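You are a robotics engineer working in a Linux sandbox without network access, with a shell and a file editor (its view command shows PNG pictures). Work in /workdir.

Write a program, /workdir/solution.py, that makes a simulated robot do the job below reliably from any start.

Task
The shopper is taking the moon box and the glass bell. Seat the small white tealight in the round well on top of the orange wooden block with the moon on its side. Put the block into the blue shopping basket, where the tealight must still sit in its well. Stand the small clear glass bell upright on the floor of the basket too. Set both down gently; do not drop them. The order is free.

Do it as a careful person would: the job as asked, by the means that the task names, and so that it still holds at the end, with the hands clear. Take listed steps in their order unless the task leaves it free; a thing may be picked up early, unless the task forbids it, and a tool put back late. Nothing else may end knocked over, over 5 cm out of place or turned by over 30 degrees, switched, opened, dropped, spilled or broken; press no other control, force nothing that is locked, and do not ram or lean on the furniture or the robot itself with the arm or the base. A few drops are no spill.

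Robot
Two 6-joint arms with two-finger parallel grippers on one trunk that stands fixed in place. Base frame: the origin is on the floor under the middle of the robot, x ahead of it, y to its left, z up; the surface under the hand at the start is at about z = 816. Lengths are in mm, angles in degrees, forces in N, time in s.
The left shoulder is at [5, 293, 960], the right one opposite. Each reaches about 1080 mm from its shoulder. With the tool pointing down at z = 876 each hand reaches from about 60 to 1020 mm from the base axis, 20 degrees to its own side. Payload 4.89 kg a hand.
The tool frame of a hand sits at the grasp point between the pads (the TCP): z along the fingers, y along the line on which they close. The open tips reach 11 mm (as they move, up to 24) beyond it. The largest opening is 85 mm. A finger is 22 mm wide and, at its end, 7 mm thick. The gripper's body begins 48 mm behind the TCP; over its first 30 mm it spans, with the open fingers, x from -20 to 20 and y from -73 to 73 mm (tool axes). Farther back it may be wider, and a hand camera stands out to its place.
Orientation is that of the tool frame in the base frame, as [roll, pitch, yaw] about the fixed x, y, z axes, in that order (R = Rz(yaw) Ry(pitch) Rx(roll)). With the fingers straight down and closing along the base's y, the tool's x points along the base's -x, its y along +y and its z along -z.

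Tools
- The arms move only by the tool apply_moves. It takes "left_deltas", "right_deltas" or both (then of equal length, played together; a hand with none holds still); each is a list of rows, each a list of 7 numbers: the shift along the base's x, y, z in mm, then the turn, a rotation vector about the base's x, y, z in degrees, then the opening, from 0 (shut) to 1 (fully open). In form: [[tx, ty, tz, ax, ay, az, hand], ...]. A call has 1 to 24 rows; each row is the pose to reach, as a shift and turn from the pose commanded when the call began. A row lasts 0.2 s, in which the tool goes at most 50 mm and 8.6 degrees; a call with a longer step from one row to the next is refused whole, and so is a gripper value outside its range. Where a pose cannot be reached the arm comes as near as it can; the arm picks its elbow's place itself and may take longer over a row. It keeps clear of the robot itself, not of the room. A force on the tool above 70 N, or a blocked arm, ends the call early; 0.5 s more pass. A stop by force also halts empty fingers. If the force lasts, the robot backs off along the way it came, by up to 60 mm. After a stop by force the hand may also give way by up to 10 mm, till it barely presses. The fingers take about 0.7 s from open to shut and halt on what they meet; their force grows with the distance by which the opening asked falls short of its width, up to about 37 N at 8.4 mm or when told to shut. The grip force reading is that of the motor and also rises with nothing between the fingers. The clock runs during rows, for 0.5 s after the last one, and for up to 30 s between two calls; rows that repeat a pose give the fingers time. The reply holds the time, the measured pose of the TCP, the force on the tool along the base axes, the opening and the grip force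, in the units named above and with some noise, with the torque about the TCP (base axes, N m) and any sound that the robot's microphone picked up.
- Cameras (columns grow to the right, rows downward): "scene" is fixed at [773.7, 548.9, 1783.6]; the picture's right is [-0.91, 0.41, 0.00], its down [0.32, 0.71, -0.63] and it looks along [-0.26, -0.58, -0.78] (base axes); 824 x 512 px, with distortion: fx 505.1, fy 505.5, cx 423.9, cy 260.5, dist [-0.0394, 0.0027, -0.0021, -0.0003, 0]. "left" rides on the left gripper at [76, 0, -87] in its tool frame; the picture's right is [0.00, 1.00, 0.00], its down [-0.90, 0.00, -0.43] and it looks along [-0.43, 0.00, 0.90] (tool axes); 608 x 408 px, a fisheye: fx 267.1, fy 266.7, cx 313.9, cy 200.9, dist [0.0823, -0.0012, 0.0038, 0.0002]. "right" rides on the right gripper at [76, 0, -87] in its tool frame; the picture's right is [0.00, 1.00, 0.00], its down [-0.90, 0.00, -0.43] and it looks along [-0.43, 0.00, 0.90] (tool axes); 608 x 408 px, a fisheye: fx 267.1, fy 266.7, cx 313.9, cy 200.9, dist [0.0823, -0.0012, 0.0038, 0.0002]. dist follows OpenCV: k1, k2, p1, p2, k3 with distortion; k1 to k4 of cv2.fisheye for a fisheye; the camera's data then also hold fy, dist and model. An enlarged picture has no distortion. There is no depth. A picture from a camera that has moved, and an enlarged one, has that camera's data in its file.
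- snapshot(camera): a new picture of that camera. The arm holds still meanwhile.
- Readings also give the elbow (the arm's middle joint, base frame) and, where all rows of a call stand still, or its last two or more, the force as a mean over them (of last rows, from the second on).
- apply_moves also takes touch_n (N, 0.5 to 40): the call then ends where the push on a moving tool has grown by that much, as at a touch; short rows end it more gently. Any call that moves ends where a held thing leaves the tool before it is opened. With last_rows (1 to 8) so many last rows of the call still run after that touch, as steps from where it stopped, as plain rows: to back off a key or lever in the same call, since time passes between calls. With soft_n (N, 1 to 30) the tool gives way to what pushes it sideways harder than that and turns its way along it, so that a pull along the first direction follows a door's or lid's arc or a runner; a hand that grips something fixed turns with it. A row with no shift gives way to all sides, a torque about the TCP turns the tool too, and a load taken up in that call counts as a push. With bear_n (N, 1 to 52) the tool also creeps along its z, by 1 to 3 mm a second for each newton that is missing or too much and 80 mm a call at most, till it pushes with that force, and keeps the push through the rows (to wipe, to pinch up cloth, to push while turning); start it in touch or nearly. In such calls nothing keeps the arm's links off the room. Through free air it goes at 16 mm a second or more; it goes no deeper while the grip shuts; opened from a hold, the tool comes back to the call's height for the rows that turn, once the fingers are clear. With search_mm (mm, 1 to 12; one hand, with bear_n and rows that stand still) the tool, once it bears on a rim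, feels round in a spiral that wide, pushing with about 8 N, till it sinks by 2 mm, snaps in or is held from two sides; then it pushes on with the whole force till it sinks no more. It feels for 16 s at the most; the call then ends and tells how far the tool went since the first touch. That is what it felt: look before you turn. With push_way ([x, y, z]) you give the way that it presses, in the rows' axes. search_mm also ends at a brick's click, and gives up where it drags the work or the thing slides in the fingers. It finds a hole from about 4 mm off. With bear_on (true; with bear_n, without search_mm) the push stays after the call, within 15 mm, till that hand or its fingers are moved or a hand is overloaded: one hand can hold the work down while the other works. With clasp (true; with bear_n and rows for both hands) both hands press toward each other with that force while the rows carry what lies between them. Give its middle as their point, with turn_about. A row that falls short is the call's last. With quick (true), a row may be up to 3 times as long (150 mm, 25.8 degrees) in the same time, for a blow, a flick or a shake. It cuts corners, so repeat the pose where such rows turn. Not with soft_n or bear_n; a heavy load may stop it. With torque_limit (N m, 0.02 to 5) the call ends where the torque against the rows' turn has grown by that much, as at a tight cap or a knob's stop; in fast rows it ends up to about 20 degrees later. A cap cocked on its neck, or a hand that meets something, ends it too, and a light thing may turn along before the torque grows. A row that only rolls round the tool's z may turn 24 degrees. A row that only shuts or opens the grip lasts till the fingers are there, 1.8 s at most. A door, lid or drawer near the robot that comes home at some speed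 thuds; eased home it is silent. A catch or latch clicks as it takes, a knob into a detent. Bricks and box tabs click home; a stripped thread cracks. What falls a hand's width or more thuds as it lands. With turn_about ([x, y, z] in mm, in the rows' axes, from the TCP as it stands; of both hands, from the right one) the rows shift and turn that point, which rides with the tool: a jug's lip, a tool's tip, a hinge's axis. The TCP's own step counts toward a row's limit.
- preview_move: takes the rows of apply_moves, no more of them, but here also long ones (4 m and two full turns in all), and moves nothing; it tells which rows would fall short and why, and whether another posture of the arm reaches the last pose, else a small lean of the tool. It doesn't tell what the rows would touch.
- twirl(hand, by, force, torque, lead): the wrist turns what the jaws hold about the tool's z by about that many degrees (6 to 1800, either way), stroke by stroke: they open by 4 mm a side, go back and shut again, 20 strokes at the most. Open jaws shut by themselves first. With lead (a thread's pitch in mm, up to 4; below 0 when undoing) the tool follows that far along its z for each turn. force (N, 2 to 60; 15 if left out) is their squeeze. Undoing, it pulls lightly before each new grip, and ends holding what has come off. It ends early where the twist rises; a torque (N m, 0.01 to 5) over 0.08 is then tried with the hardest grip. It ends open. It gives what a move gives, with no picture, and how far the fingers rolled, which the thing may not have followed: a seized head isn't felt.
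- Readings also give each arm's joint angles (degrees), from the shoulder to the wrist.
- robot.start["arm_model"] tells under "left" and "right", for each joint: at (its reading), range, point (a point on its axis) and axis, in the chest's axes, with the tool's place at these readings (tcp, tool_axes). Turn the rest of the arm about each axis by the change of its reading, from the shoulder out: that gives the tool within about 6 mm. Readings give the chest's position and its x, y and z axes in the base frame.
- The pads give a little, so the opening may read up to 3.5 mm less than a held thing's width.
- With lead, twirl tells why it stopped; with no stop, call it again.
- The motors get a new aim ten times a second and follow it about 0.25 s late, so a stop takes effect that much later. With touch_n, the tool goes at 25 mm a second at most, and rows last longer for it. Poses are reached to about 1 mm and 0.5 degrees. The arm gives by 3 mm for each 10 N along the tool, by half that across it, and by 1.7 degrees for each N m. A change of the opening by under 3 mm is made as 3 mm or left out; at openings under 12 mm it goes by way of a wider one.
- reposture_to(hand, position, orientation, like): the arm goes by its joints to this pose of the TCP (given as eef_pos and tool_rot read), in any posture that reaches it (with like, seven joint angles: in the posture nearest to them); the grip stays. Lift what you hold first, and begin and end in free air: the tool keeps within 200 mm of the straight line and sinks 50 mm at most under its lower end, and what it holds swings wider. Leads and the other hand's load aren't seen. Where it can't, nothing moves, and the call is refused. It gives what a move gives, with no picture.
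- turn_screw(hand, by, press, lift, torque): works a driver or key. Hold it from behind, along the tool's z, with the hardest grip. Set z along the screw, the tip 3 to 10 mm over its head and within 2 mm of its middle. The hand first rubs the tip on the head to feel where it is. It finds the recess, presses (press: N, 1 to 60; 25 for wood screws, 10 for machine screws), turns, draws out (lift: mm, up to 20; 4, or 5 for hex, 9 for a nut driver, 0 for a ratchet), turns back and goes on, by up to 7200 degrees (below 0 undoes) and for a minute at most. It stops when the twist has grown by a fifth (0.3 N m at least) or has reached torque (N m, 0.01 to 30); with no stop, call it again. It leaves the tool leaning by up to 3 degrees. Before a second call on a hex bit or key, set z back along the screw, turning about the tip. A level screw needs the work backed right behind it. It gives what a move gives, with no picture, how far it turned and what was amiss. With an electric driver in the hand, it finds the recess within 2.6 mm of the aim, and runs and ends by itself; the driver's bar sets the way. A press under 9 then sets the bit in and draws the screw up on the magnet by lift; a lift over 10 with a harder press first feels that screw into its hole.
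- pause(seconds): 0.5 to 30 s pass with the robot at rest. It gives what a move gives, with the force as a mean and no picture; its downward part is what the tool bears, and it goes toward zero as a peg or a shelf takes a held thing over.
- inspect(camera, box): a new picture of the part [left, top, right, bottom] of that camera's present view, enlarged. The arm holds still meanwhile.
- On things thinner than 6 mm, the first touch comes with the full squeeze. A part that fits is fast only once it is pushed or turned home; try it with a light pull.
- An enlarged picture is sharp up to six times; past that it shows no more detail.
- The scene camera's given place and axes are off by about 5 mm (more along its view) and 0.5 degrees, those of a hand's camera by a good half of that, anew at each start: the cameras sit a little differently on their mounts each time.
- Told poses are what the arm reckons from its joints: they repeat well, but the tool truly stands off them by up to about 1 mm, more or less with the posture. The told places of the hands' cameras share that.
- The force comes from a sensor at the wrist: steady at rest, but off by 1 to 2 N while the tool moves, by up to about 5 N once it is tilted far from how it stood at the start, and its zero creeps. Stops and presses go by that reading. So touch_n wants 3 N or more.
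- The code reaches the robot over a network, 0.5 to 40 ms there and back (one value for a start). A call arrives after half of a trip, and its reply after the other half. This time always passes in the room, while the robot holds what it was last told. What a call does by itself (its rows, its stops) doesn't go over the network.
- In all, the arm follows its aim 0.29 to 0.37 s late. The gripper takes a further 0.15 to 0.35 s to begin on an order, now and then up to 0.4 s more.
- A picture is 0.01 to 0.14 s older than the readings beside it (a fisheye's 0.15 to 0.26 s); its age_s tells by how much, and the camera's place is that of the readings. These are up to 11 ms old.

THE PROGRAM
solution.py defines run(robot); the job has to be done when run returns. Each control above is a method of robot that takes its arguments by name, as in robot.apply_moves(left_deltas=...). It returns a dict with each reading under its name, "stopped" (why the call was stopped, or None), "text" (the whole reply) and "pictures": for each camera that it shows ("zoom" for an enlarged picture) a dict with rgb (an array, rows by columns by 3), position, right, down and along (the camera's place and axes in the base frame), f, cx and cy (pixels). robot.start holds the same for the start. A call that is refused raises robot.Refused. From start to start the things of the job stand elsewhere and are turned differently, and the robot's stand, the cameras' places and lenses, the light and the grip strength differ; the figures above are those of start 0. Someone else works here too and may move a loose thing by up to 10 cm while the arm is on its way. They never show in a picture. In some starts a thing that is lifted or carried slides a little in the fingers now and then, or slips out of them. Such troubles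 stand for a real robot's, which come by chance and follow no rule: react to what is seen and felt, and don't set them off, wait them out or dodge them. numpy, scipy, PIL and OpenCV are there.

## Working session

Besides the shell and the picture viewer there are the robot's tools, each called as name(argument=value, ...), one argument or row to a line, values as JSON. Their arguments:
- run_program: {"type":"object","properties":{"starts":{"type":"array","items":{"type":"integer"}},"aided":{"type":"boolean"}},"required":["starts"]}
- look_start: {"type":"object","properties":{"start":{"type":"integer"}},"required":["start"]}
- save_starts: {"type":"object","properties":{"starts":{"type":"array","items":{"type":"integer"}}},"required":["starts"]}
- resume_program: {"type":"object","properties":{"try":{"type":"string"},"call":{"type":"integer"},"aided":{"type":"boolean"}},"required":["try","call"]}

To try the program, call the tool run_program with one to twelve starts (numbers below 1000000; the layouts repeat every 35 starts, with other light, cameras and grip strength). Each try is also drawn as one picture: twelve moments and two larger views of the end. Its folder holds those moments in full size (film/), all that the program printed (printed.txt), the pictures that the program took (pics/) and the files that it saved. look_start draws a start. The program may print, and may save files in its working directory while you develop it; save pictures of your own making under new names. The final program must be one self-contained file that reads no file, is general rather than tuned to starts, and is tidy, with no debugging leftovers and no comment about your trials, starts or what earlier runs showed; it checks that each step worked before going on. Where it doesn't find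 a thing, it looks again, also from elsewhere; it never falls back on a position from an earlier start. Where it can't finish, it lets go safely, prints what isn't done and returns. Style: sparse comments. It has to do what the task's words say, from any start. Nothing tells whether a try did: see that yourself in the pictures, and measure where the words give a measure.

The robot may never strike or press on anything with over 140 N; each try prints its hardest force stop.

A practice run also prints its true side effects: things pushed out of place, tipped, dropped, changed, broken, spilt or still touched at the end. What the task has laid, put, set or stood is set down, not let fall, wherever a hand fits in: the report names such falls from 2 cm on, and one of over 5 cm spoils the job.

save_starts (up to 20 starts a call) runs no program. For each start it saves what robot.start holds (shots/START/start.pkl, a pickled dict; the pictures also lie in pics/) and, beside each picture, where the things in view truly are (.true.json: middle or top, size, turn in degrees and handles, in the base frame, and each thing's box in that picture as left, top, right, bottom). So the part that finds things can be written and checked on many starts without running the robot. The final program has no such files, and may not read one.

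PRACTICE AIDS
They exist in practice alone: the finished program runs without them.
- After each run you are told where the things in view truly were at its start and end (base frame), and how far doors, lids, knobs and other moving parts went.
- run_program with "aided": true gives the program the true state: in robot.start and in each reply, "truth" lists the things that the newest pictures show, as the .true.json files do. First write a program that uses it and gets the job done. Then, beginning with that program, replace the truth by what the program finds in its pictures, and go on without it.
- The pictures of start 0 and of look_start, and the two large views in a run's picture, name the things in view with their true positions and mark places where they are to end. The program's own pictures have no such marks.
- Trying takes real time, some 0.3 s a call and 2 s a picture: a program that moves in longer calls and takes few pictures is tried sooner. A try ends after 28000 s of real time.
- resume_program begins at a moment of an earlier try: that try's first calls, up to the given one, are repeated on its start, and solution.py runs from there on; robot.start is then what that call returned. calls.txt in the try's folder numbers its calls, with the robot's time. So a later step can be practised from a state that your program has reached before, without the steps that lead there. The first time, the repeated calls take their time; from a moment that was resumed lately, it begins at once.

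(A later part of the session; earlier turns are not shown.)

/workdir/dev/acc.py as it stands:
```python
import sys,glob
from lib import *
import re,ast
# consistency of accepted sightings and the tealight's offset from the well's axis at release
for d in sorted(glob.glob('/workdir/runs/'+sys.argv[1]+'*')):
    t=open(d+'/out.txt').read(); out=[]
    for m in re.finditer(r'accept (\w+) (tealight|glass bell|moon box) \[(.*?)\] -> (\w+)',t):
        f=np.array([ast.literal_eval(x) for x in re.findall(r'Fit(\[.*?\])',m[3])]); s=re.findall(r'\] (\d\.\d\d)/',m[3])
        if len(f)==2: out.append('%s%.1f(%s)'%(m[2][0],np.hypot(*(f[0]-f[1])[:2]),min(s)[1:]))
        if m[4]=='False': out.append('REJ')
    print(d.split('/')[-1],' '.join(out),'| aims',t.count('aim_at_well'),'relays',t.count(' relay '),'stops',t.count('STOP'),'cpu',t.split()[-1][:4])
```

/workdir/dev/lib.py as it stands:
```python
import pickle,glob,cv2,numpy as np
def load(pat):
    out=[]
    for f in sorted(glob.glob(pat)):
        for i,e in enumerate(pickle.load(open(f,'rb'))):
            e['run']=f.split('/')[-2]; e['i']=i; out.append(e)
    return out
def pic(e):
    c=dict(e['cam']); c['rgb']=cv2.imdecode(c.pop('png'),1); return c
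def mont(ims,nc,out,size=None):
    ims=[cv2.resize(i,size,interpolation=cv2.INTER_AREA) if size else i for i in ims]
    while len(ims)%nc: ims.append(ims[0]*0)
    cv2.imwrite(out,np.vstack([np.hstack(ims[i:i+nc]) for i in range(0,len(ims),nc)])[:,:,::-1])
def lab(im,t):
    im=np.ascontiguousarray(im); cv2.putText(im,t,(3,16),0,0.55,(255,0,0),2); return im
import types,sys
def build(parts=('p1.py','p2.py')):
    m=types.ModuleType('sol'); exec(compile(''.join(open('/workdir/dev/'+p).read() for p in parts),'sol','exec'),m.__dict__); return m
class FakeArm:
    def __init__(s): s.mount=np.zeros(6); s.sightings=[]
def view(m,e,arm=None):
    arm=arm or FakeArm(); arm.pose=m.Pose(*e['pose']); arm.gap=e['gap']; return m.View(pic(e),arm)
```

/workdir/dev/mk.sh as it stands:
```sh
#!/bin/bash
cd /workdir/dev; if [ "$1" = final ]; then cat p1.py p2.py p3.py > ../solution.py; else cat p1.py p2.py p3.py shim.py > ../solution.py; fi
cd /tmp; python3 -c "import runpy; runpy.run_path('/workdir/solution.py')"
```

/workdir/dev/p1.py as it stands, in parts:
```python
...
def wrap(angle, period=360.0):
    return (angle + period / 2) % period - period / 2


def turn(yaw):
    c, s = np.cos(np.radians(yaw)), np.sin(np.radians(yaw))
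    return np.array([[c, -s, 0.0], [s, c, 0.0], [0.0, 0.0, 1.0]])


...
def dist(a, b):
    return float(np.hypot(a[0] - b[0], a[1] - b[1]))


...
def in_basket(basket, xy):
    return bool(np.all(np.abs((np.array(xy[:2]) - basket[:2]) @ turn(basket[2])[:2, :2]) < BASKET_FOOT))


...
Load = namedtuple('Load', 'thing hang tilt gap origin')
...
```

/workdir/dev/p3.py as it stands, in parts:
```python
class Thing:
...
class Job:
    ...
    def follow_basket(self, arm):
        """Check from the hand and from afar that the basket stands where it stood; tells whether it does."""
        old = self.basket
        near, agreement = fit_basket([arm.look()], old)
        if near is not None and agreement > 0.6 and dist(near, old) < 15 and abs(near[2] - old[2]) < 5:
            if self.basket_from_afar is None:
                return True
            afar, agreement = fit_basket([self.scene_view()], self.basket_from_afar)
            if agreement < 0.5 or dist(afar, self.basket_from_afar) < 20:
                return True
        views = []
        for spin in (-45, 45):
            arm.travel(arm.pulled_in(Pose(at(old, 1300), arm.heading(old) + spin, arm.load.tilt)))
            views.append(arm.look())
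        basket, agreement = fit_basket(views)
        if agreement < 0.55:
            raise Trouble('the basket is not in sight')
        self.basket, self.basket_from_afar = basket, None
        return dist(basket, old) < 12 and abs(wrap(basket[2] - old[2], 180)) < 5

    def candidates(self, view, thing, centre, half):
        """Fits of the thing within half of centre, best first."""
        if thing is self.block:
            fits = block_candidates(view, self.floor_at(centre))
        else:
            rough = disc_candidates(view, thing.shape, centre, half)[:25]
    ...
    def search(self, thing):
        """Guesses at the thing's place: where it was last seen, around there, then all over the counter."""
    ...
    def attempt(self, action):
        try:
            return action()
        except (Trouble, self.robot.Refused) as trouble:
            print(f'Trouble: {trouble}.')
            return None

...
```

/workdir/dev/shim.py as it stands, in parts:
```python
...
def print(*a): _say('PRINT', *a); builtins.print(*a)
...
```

```bash
cd /workdir/dev && python3 acc.py 015; cat > marg.py <<'E'
import sys,glob,re,numpy as np
for d in sorted(glob.glob('/workdir/runs/'+sys.argv[1]+'*')):
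    t=open(d+'/out.txt').read(); o=[]
    for k in ('tealight','moon box','glass bell'):
        s=[(float(a),float(b)) for a,b in re.findall(r'still_there \w+ %s.*?\] (\d\.\d\d)/(\d\.\d\d)'%k,t)]
        o.append('%s %.2f'%(k[0],min((a-.12)/b for a,b in s)))
    f=re.findall(r'feel \w+ Pose\[.*?, .*?, (.*?)\].* 1.50 -> (\w+) Pose\[.*?, .*?, (.*?)\]',t)
    print(d.split('/')[-1],o,'touch',[round(float(c)-float(a),1) for a,b,c in f],'None',len(re.findall(r'sight .*-> None',t)),'basket',min(re.findall(r'fit_basket.*\] (\d\.\d\d)\]',t)))
E
python3 marg.py 015; grep -v "look\|best_pose" ../runs/015_start90417/out.txt | cut -c1-170 | sed -n '20,200p' | grep -v "set_gap\|still_there\|feel" | head -50
```

```text
015_start157762 t0.7(.00) m0.1(.00) t0.4(.00) m0.2(.00) g1.2(.83) | aims 1 relays 0 stops 0 cpu 36.8
015_start23706 m0.4(.00) m0.5(.00) t0.7(.00) m0.2(.00) g1.9(.78) | aims 1 relays 1 stops 0 cpu 44.8
015_start266518 t0.6(.00) m0.1(.00) g1.7(.86) | aims 1 relays 0 stops 0 cpu 38.3
015_start305649 t0.5(.00) m0.3(.00) g1.7(.90) | aims 1 relays 0 stops 0 cpu 35.7
015_start412071 t0.4(.00) m0.4(.00) g1.5(.83) | aims 1 relays 0 stops 0 cpu 38.7
015_start520866 t0.4(.00) m0.1(.00) g1.6(.84) | aims 1 relays 0 stops 0 cpu 37.8
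015_start58233 t0.8(.00) m0.2(.00) g1.7(.85) | aims 1 relays 0 stops 0 cpu 39.1
015_start644380 t1.7(.00) m0.1(.97) g1.6(.91) | aims 1 relays 0 stops 0 cpu 38.3
015_start731904 t0.8(.00) m0.4(.00) t0.6(.97) m0.4(.00) g2.0(.78) | aims 1 relays 0 stops 0 cpu 36.5
015_start77790 t0.5(.00) m0.4(.00) g1.2(.88) | aims 1 relays 0 stops 0 cpu 39.4
015_start90417 m0.4(.00) m0.3(.00) t0.5(.92) t0.2(.73) t0.7(.97) m0.5(.00) g1.5(.85) | aims 1 relays 2 stops 0 cpu 43.9
015_start983125 t0.8(.00) m0.4(.00) g1.3(.88) | aims 1 relays 0 stops 0 cpu 38.7
015_start157762 ['t 0.85', 'm 0.74', 'g 0.73'] touch [5.6, 8.7, 8.0] None 0 basket 0.88
015_start23706 ['t 0.54', 'm 0.72', 'g 0.59'] touch [7.9, 6.3, 8.3, 8.2] None 0 basket 0.57
015_start266518 ['t 0.60', 'm 0.80', 'g 0.63'] touch [6.2, 8.0, 8.0] None 0 basket 0.55
015_start305649 ['t 0.60', 'm 0.71', 'g 0.69'] touch [6.4, 8.2, 8.1] None 0 basket 0.39
015_start412071 ['t 0.85', 'm 0.81', 'g 0.70'] touch [5.5, 8.3, 8.0] None 0 basket 0.87
015_start520866 ['t 0.88', 'm 0.69', 'g 0.67'] touch [6.4, 8.0, 8.0] None 0 basket 0.82
015_start58233 ['t 0.69', 'm 0.73', 'g 0.62'] touch [7.3, 8.3, 7.9] None 0 basket 0.68
015_start644380 ['t 0.85', 'm 0.72', 'g 0.70'] touch [4.9, 8.4, 8.1] None 0 basket 0.66
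015_start731904 ['t 0.87', 'm 0.68', 'g 0.68'] touch [5.2, 7.8, 7.9] None 0 basket 0.35
015_start77790 ['t 0.80', 'm 0.77', 'g 0.69'] touch [6.5, 8.0, 8.1] None 0 basket 0.87
015_start90417 ['t 0.64', 'm 0.71', 'g 0.66'] touch [8.2, 9.1, 7.4, 9.0, 8.3] None 0 basket 0.83
015_start983125 ['t 0.88', 'm 0.71', 'g 0.69'] touch [6.4, 8.3, 8.4] None 0 basket 0.85
  49.2 light_in_well view5 [700.9, 310.3, -30.8, 816.0] -> False 
  49.2 plan_grip left moon box 0 -> Pose[700.9, 310.3, 876.0] -31 0 
  49.2 plan_grip right moon box 4 -> None 
  49.2 plan_grip left moon box 36 -> Pose[700.9, 310.3, 876.0] -31 0 
  53.3 free_spot left moon box [left right] -> [624.0, 102.0, 816.0] 
  56.9 sight left moon box [700.9, 310.3, -30.8, 816.0] -0.43 -> Fit[701.1, 310.2, -30.8, 816.0] 1.00/1.00 
  61.0 sight left moon box [701.1, 310.2, -30.8, 816.0] 99.57 -> Fit[700.7, 310.2, -30.8, 816.0] 1.00/1.00 
  61.0 accept left moon box [Fit[701.1, 310.2, -30.8, 816.0] 1.00/1.00 Fit[700.7, 310.2, -30.8, 816.0] 1.00/1.00] -> True [2.3, -0.9, -2.1, -0.0, 0.0, -0.0][700.9, 310.2,
  61.0 plan_grip left moon box 36 -> Pose[700.9, 310.2, 876.0] -31 0 
  76.1 take left moon box 36 -> None 
  90.8 set_down left Pose[624.0, 102.0, 876.2] -47 0 -> None 
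  92.1 sight left moon box [624.2, 101.8, -47.6, 816.0] -30.13 -> Fit[623.7, 101.1, -47.3, 816.0] 1.00/1.00 
  96.2 sight left moon box [623.7, 101.1, -47.3, 816.0] 69.87 -> Fit[623.7, 101.4, -47.3, 816.0] 1.00/1.00 
  96.2 accept left moon box [Fit[623.7, 101.1, -47.3, 816.0] 1.00/1.00 Fit[623.7, 101.4, -47.3, 816.0] 1.00/1.00] -> True [2.3, -0.9, -2.1, -0.0, 0.0, -0.0][623.7, 101.2,
  96.2 relay moon box [left right] -> None 
  98.8 sight left tealight [806.6, 118.8, 0.0, 816.0] 69.98 -> Fit[805.5, 120.4, 0.0, 816.0] 0.92/1.00 
 102.9 sight left tealight [805.5, 120.4, 0.0, 816.0] -30.02 -> Fit[805.9, 120.7, 0.0, 816.0] 1.00/1.00 
 102.9 accept left tealight [Fit[805.5, 120.4, 0.0, 816.0] 0.92/1.00 Fit[805.9, 120.7, 0.0, 816.0] 1.00/1.00] -> True [2.3, -0.9, -2.1, -0.0, 0.0, -0.0][805.7, 120.6, 0.0
 102.9 plan_grip left tealight 4 -> None 
 102.9 plan_grip left tealight 36 -> Pose[801.9, 124.1, 839.8] -42 -14 
 109.5 free_spot left tealight [left] -> [768.0, 210.0, 816.0] 
 112.9 sight left tealight [805.7, 120.6, 0.0, 816.0] -0.32 -> Fit[805.7, 120.5, 0.0, 816.0] 1.00/1.00 
 117.0 candidates view17 tealight [805.7, 120.5, 0.0, 816.0] 170 -> [Fit[805.8, 120.5, 0.0, 816.0] 0.73/1.00] 
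 117.0 sight left tealight [805.7, 120.5, 0.0, 816.0] 99.68 -> Fit[805.9, 120.4, 0.0, 816.0] 0.73/1.00 
 117.0 accept left tealight [Fit[805.7, 120.5, 0.0, 816.0] 1.00/1.00 Fit[805.9, 120.4, 0.0, 816.0] 0.73/1.00] -> True [2.3, -0.9, -2.1, -0.0, 0.0, -0.0][805.8, 120.5, 0.0
 117.0 plan_grip left tealight 36 -> Pose[803.6, 122.5, 840.2] -42 -8 
 135.7 take left tealight 36 -> None 
 149.6 set_down left Pose[765.6, 211.8, 842.6] -36 -8 -> None 
 151.1 sight left tealight [768.1, 209.7, 6.1, 816.0] -30.19 -> Fit[767.1, 209.1, 6.1, 816.0] 1.00/1.00 
 155.2 sight left tealight [767.1, 209.1, 6.1, 816.0] 69.81 -> Fit[767.2, 208.4, 6.1, 816.0] 0.97/1.00 
 155.2 accept left tealight [Fit[767.1, 209.1, 6.1, 816.0] 1.00/1.00 Fit[767.2, 208.4, 6.1, 816.0] 0.97/1.00] -> True [2.3, -0.9, -2.1, -0.0, 0.0, -0.0][767.2, 208.7, 6.1
 155.2 relay tealight [left] -> None 
 155.2 plan_grip left tealight 4 -> Pose[767.2, 208.7, 840.4] -6 0 
 167.9 take left tealight 4 -> None 
 171.6 candidates view24 moon box [623.7, 101.2, -47.3, 816.0] 250 -> [Fit[623.6, 101.3, 42.7, 816.0] 0.72/0.72 Fit[623.7, 101.2, 42.7, 816.0] 0.72/0.72] 
 171.6 plan_seating left -> -17.55 
 173.7 aim_at_well left -> Pose[623.8, 101.3, 928.7] -18 0 
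 180.4 lower_into_well left -> None 
 186.3 sight left moon box [623.8, 101.3, -47.4, 816.0] 0.35 -> Fit[623.8, 101.1, -47.4, 816.0] 1.00/1.00 
 190.3 sight left moon box [623.8, 101.1, -47.4, 816.0] -99.65 -> Fit[623.9, 101.6, -47.4, 816.0] 1.00/1.00 
 190.3 accept left moon box [Fit[623.8, 101.1, -47.4, 816.0] 1.00/1.00 Fit[623.9, 101.6, -47.4, 816.0] 1.00/1.00] -> True [2.3, -0.9, -2.1, -0.0, 0.0, -0.0][623.8, 101.3,
 190.3 light_in_well view28 [623.8, 101.3, -47.4, 816.0] -> True 
 202.0 sight right moon box [623.8, 101.3, -47.4, 816.0] 110.00 -> Fit[624.6, 99.5, -48.0, 816.0] 0.97/1.00 
 206.3 sight right moon box [624.6, 99.5, -48.0, 816.0] 0.00 -> Fit[621.4, 100.3, -47.8, 816.0] 0.99/1.00 
 210.5 sight right moon box [621.4, 100.3, -47.8, 816.0] -110.00 -> Fit[623.1, 102.7, -47.8, 816.0] 1.00/1.00 
 210.5 accept right moon box [Fit[624.6, 99.5, -48.0, 816.0] 0.97/1.00 Fit[621.4, 100.3, -47.8, 816.0] 0.99/1.00 Fit[623.1, 102.7, -47.8, 816.0] 1.00/1.00] -> True [-0.4,
 210.5 plan_grip right moon box 8 -> Pose[623.3, 101.0, 876.0] -48 0 
 210.5 light_in_well view31 [623.3, 101.0, -47.9, 816.0] -> True 
 210.5 plan_grip right moon box 8 -> Pose[623.3, 101.0, 876.0] -48 0 
 221.3 take right moon box 8 -> None 
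```

View /workdir/runs/015_start731904/film.png

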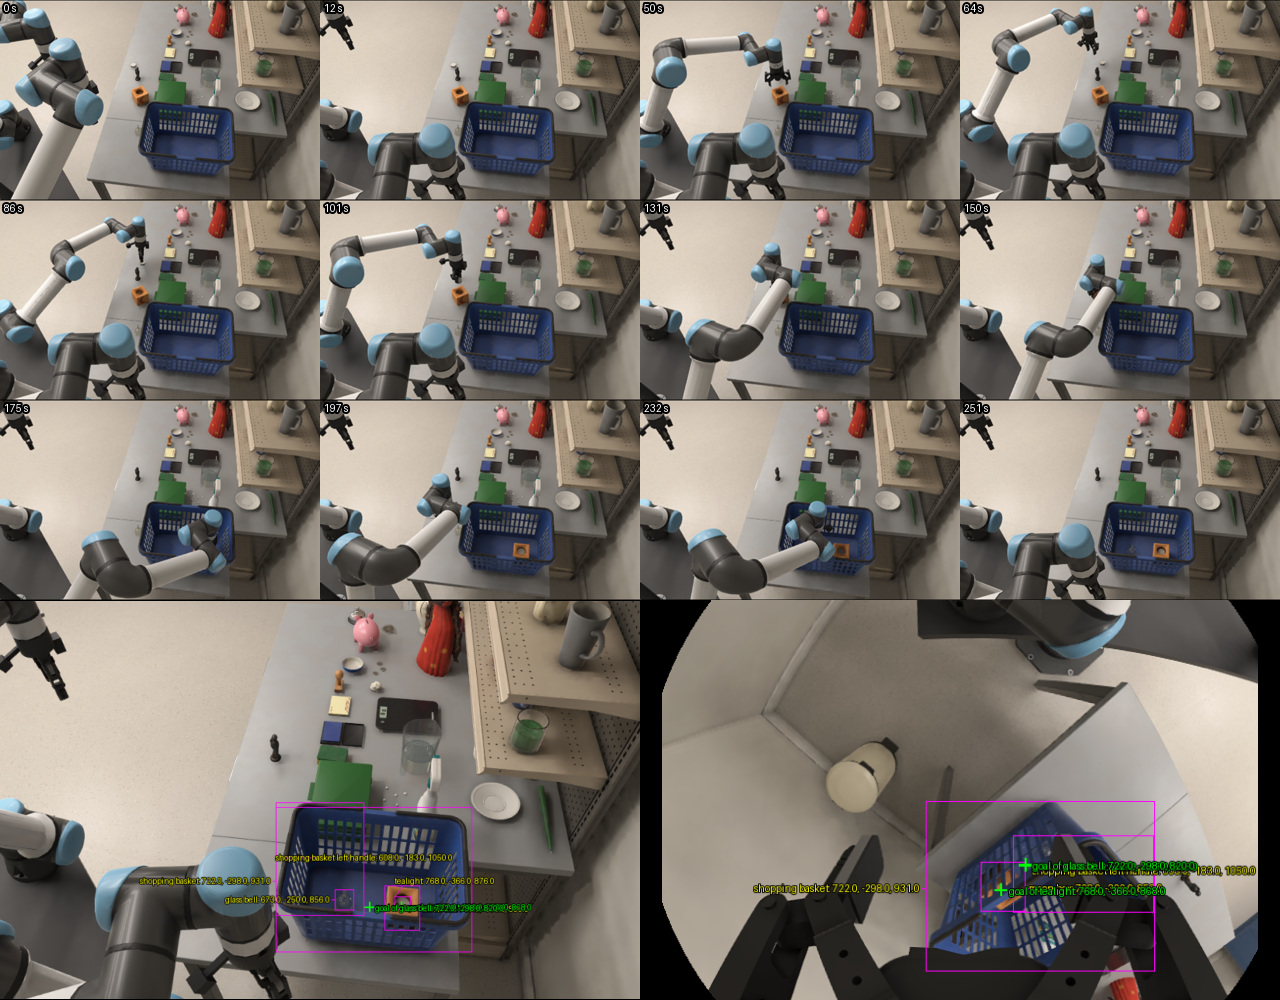

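```bash
cd /workdir/dev && for r in 731904 305649 266518 23706; do echo $r; grep "fit_basket\|follow_basket" ../runs/015_start$r/out.txt | cut -c1-140; done; echo; for f in ../runs/01[0-5]*/out.txt; do grep fit_basket $f | sed -n 2p | grep -o '[01]\.[0-9][0-9]\] *$'; done | sort | head -8 | tr '\n' ' '; echo; grep -h "fit_basket \[view[0-9]*\] " ../runs/01[0-5]*/out.txt | grep -o '[01]\.[0-9][0-9]\] *$' | sort | head -8 | tr '\n' ' '
```

```text
731904
   3.5 fit_basket [view-1 view-1] -> [[727.8, -294.7, 135.9] 0.79] 
   7.9 fit_basket [view-1 view-1 view0] -> [[725.9, -302.0, 135.0] 0.90] 
  12.4 fit_basket [view-1] [725.9, -302.0, 135.0] -> [[726.4, -298.2, 135.3] 0.72] 
 162.5 fit_basket [view25] [725.9, -302.0, 135.0] -> [[724.6, -299.7, 135.7] 0.93] 
 162.5 fit_basket [view-1] [726.4, -298.2, 135.3] -> [[728.2, -296.6, 136.0] 0.35] 
 162.5 follow_basket right -> True 
 218.9 fit_basket [view31] [725.9, -302.0, 135.0] -> [[723.4, -300.3, 136.4] 0.84] 
 218.9 fit_basket [view-1] [726.4, -298.2, 135.3] -> [[713.8, -310.2, 135.3] 0.46] 
 218.9 follow_basket right -> True 
305649
   3.2 fit_basket [view-1 view-1] -> [[757.6, -228.4, 133.1] 0.66] 
   7.5 fit_basket [view-1 view-1 view0] -> [[757.1, -230.3, -47.9] 0.80] 
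  12.4 fit_basket [view-1] [757.1, -230.3, -47.9] -> [[765.8, -236.2, -47.6] 0.76] 
 139.9 fit_basket [view20] [757.1, -230.3, -47.9] -> [[758.5, -234.7, -47.3] 0.98] 
 139.9 fit_basket [view-1] [765.8, -236.2, -47.6] -> [[768.7, -234.5, -46.9] 0.40] 
 139.9 follow_basket right -> True 
 194.9 fit_basket [view26] [757.1, -230.3, -47.9] -> [[753.6, -230.4, -48.8] 1.00] 
 194.9 fit_basket [view-1] [765.8, -236.2, -47.6] -> [[755.3, -243.6, -47.9] 0.39] 
 194.9 follow_basket right -> True 
266518
   3.4 fit_basket [view-1 view-1] -> [[640.8, -336.7, 148.6] 0.99] 
   7.3 fit_basket [view-1 view-1 view0] -> [[642.1, -338.1, 148.5] 0.94] 
  11.8 fit_basket [view-1] [642.1, -338.1, 148.5] -> [[627.9, -327.7, 148.3] 0.67] 
 135.7 fit_basket [view20] [642.1, -338.1, 148.5] -> [[637.3, -341.3, 148.8] 0.85] 
 135.7 fit_basket [view-1] [627.9, -327.7, 148.3] -> [[627.0, -328.9, 148.8] 0.55] 
 135.7 follow_basket right -> True 
 191.0 fit_basket [view26] [642.1, -338.1, 148.5] -> [[640.8, -337.7, 149.2] 0.85] 
 191.0 fit_basket [view-1] [627.9, -327.7, 148.3] -> [[626.2, -327.4, 148.5] 0.64] 
 191.0 follow_basket right -> True 
23706
   3.4 fit_basket [view-1 view-1] -> [[739.4, -310.4, 157.1] 0.88] 
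   7.9 fit_basket [view-1 view-1 view0] -> [[739.0, -311.2, 156.2] 0.89] 
  12.9 fit_basket [view-1] [739.0, -311.2, 156.2] -> [[727.5, -302.2, 158.8] 0.88] 
 208.8 fit_basket [view32] [739.0, -311.2, 156.2] -> [[737.8, -308.6, 155.9] 0.97] 
 208.8 fit_basket [view-1] [727.5, -302.2, 158.8] -> [[728.1, -303.0, 158.6] 0.76] 
 208.8 follow_basket right -> True 
 262.1 fit_basket [view38] [739.0, -311.2, 156.2] -> [[739.7, -306.3, 157.0] 0.96] 
 262.1 fit_basket [view-1] [727.5, -302.2, 158.8] -> [[728.8, -303.9, 159.2] 0.57] 
 262.1 follow_basket right -> True 

0.80]  0.80]  0.80]  0.82]  0.83]  0.83]  0.83]  0.84]  
0.73]  0.76]  0.80]  0.81]  0.83]  0.84]  0.84]  0.84]  
```

```bash
cd /workdir/dev && grep -c "follow_basket.*False" ../runs/01*/out.txt | grep -v ":0"; python3 - <<'E'
import glob,re,ast,numpy as np
# which things were shifted by the other worker (a jump while no hand is near)
for f in sorted(glob.glob('/workdir/runs/01[0-4]*/out.txt')):
    for line in open(f):
        m=re.match(r'\s*([\d.]+)\s+truth (.*?) (\[.*?\]) .* tilt \S+ (\[.*?\]|None) (\[.*?\]|None)',line)
        if m and m[2]=='shopping basket': print(f.split('/')[-2],line.strip()[:110])
E
grep -h PRINT ../runs/01[0145]*/out.txt | cut -c8- | sort | uniq -c
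```

```text
     45 PRINT Done.
      1 PRINT Not done: the bell is not in the basket.
      2 PRINT Trouble: the glass bell is no longer where it was.
      1 PRINT Trouble: the moon box is no longer where it was.
      5 PRINT Trouble: the tealight is no longer where it was.
     21 PRINT Trouble: there is no room in the basket for the glass bell.
```

```bash
cd /workdir/dev && python3 - <<'E'
s=open('p3.py').read()
old="""        self.basket, self.basket_from_afar = basket, None
        return dist(basket, old) < 12 and abs(wrap(basket[2] - old[2], 180)) < 5
"""
new="""        self.basket, self.basket_from_afar = basket, None
        spin = wrap(basket[2] - old[2], 180)
        for thing in self.things:
            if thing.done and in_basket(old, thing.place):  # it has ridden along
                xy = basket[:2] + turn(spin)[:2, :2] @ (thing.place[:2] - old[:2])
                thing.place = np.array([*xy, thing.place[2] + spin, thing.place[3]])
        return dist(basket, old) < 12 and abs(spin) < 5
"""
assert old in s
s=s.replace(old,new)
old="except (Trouble, self.robot.Refused) as trouble:"
assert old in s
s=s.replace(old,"except (Trouble, self.robot.Refused, ValueError, cv2.error) as trouble:")
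open('p3.py','w').write(s)
E
cat > t_fb.py <<'E'
from lib import *
m=build(('p1.py','p2.py','p3.py'))
j=m.Job.__new__(m.Job); j.basket=np.array([700.,-300,-45]); j.basket_from_afar=None
t=m.Thing('b',m.BLOCK,78,80,60,80,85); t.done=True; t.place=np.array([750.,-350,0,820]); u=m.Thing('c',m.BELL,73,48,65,8,50); j.things=(t,u)
m.fit_basket=lambda v,g=None:(np.array([760.,-280,145]),.9)
class A:
    load=m.Load(u,65,0,8,None)
    def look(s): pass
    def travel(s,p): pass
    def pulled_in(s,p): return p
    def heading(s,p): return 0
print(j.follow_basket(A()),t.place)
E
python3 t_fb.py; ./mk.sh final; cd /workdir; awk 'length>120' solution.py | wc -l; wc -l solution.py; python3 -m pyflakes solution.py 2>&1 | head; grep -n "open(\|truth\|pickle\|print(" solution.py; python3 - <<'E'
import re,ast
s=open('/workdir/solution.py').read()
for n in ast.walk(ast.parse(s)):
    if isinstance(n,(ast.FunctionDef,ast.ClassDef)) and len(re.findall(r'\b'+n.name+r'\b',s))<2: print('unused',n.name)
for n in set(re.findall(r'\b[A-Z_]{3,}\b',s)):
    if len(re.findall(r'\b'+n+r'\b',s))<2: print('once',n)
E
grep -n "#" solution.py | cut -c1-150; md5sum solution.py; cp solution.py dev/final_1.py
```

```text
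False [ 817.92279653 -320.55797877   10.          820.        ]
0
1217 solution.py
python3.13: No module named pyflakes
1197:            print(f'Trouble: {trouble}.')
1213:        print('Not done: ' + '; '.join(missing) + '.' if missing else 'Done.')
once BORDER_REPLICATE
once INTER_LINEAR
once INTER_NEAREST
18:BASKET_RIM, BASKET_FOOT = np.array([215.0, 150.0]), np.array([170.0, 105.0])  # half sizes
21:RIM_GRIP = 4.8  # the fingers don't fit into the well, so they hold the tealight by this much of its top
22:CLUTTER_TOP = TABLE + 112  # what is carried stays above this
26:# The tool points down, leans by tilt about its closing line and is turned by yaw about the vertical.
106:# What a hand holds: the thing, the TCP's height over its foot, the grip's tilt and gap, and where it stood.
122:        self.mount = np.zeros(6)  # the camera's shift and turn from its told place
222:        def margin(pose):  # smaller next to an end that is itself tight
438:# A thing's outline is where its channel falls by at least `step` from inside to outside.
503:        def errors(v):  # v[3] lets the outline be a little wider or narrower all round
646:    # A point counts only if there is something under it, within a few centimetres.
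669:        self.wide = wide  # the opening with which the fingers come down around it
672:        self.place = None  # (x, y, yaw, z of its foot) where it was last seen
715:    # Looking
756:            if thing.done and in_basket(old, thing.place):  # it has ridden along
768:        if thing is self.bell and self.light.place is not None:  # from afar the two look alike
897:    # Planning
1003:    # Handling
1020:        if thing is self.light:  # so low a thing is gripped at a height that is felt from the counter
9e6bca4f6d9287209c961d3f0e430026  solution.py
```

```bash
python3 - <<'E'
import random,os,re
random.seed(7)
used={int(re.search(r'start(\d+)',d)[1]) for d in os.listdir('/workdir/runs') if 'start' in d}
L=[0,1,2,3,4,5,6,7,8,9,13,14,15,18,21,22,23,24,25,26,27,32,33,34]; random.shuffle(L)
S=[35*random.randrange(1000,28000)+l for l in L]; assert not used&set(S)
print(S[:12]); print(S[12:])
E
```

```text
[291030, 758265, 754598, 703627, 105952, 696871, 706579, 489962, 91846, 288566, 88428, 673423]
[187713, 367115, 515699, 200424, 655098, 170089, 689747, 388781, 677557, 970985, 817149, 242283]
```

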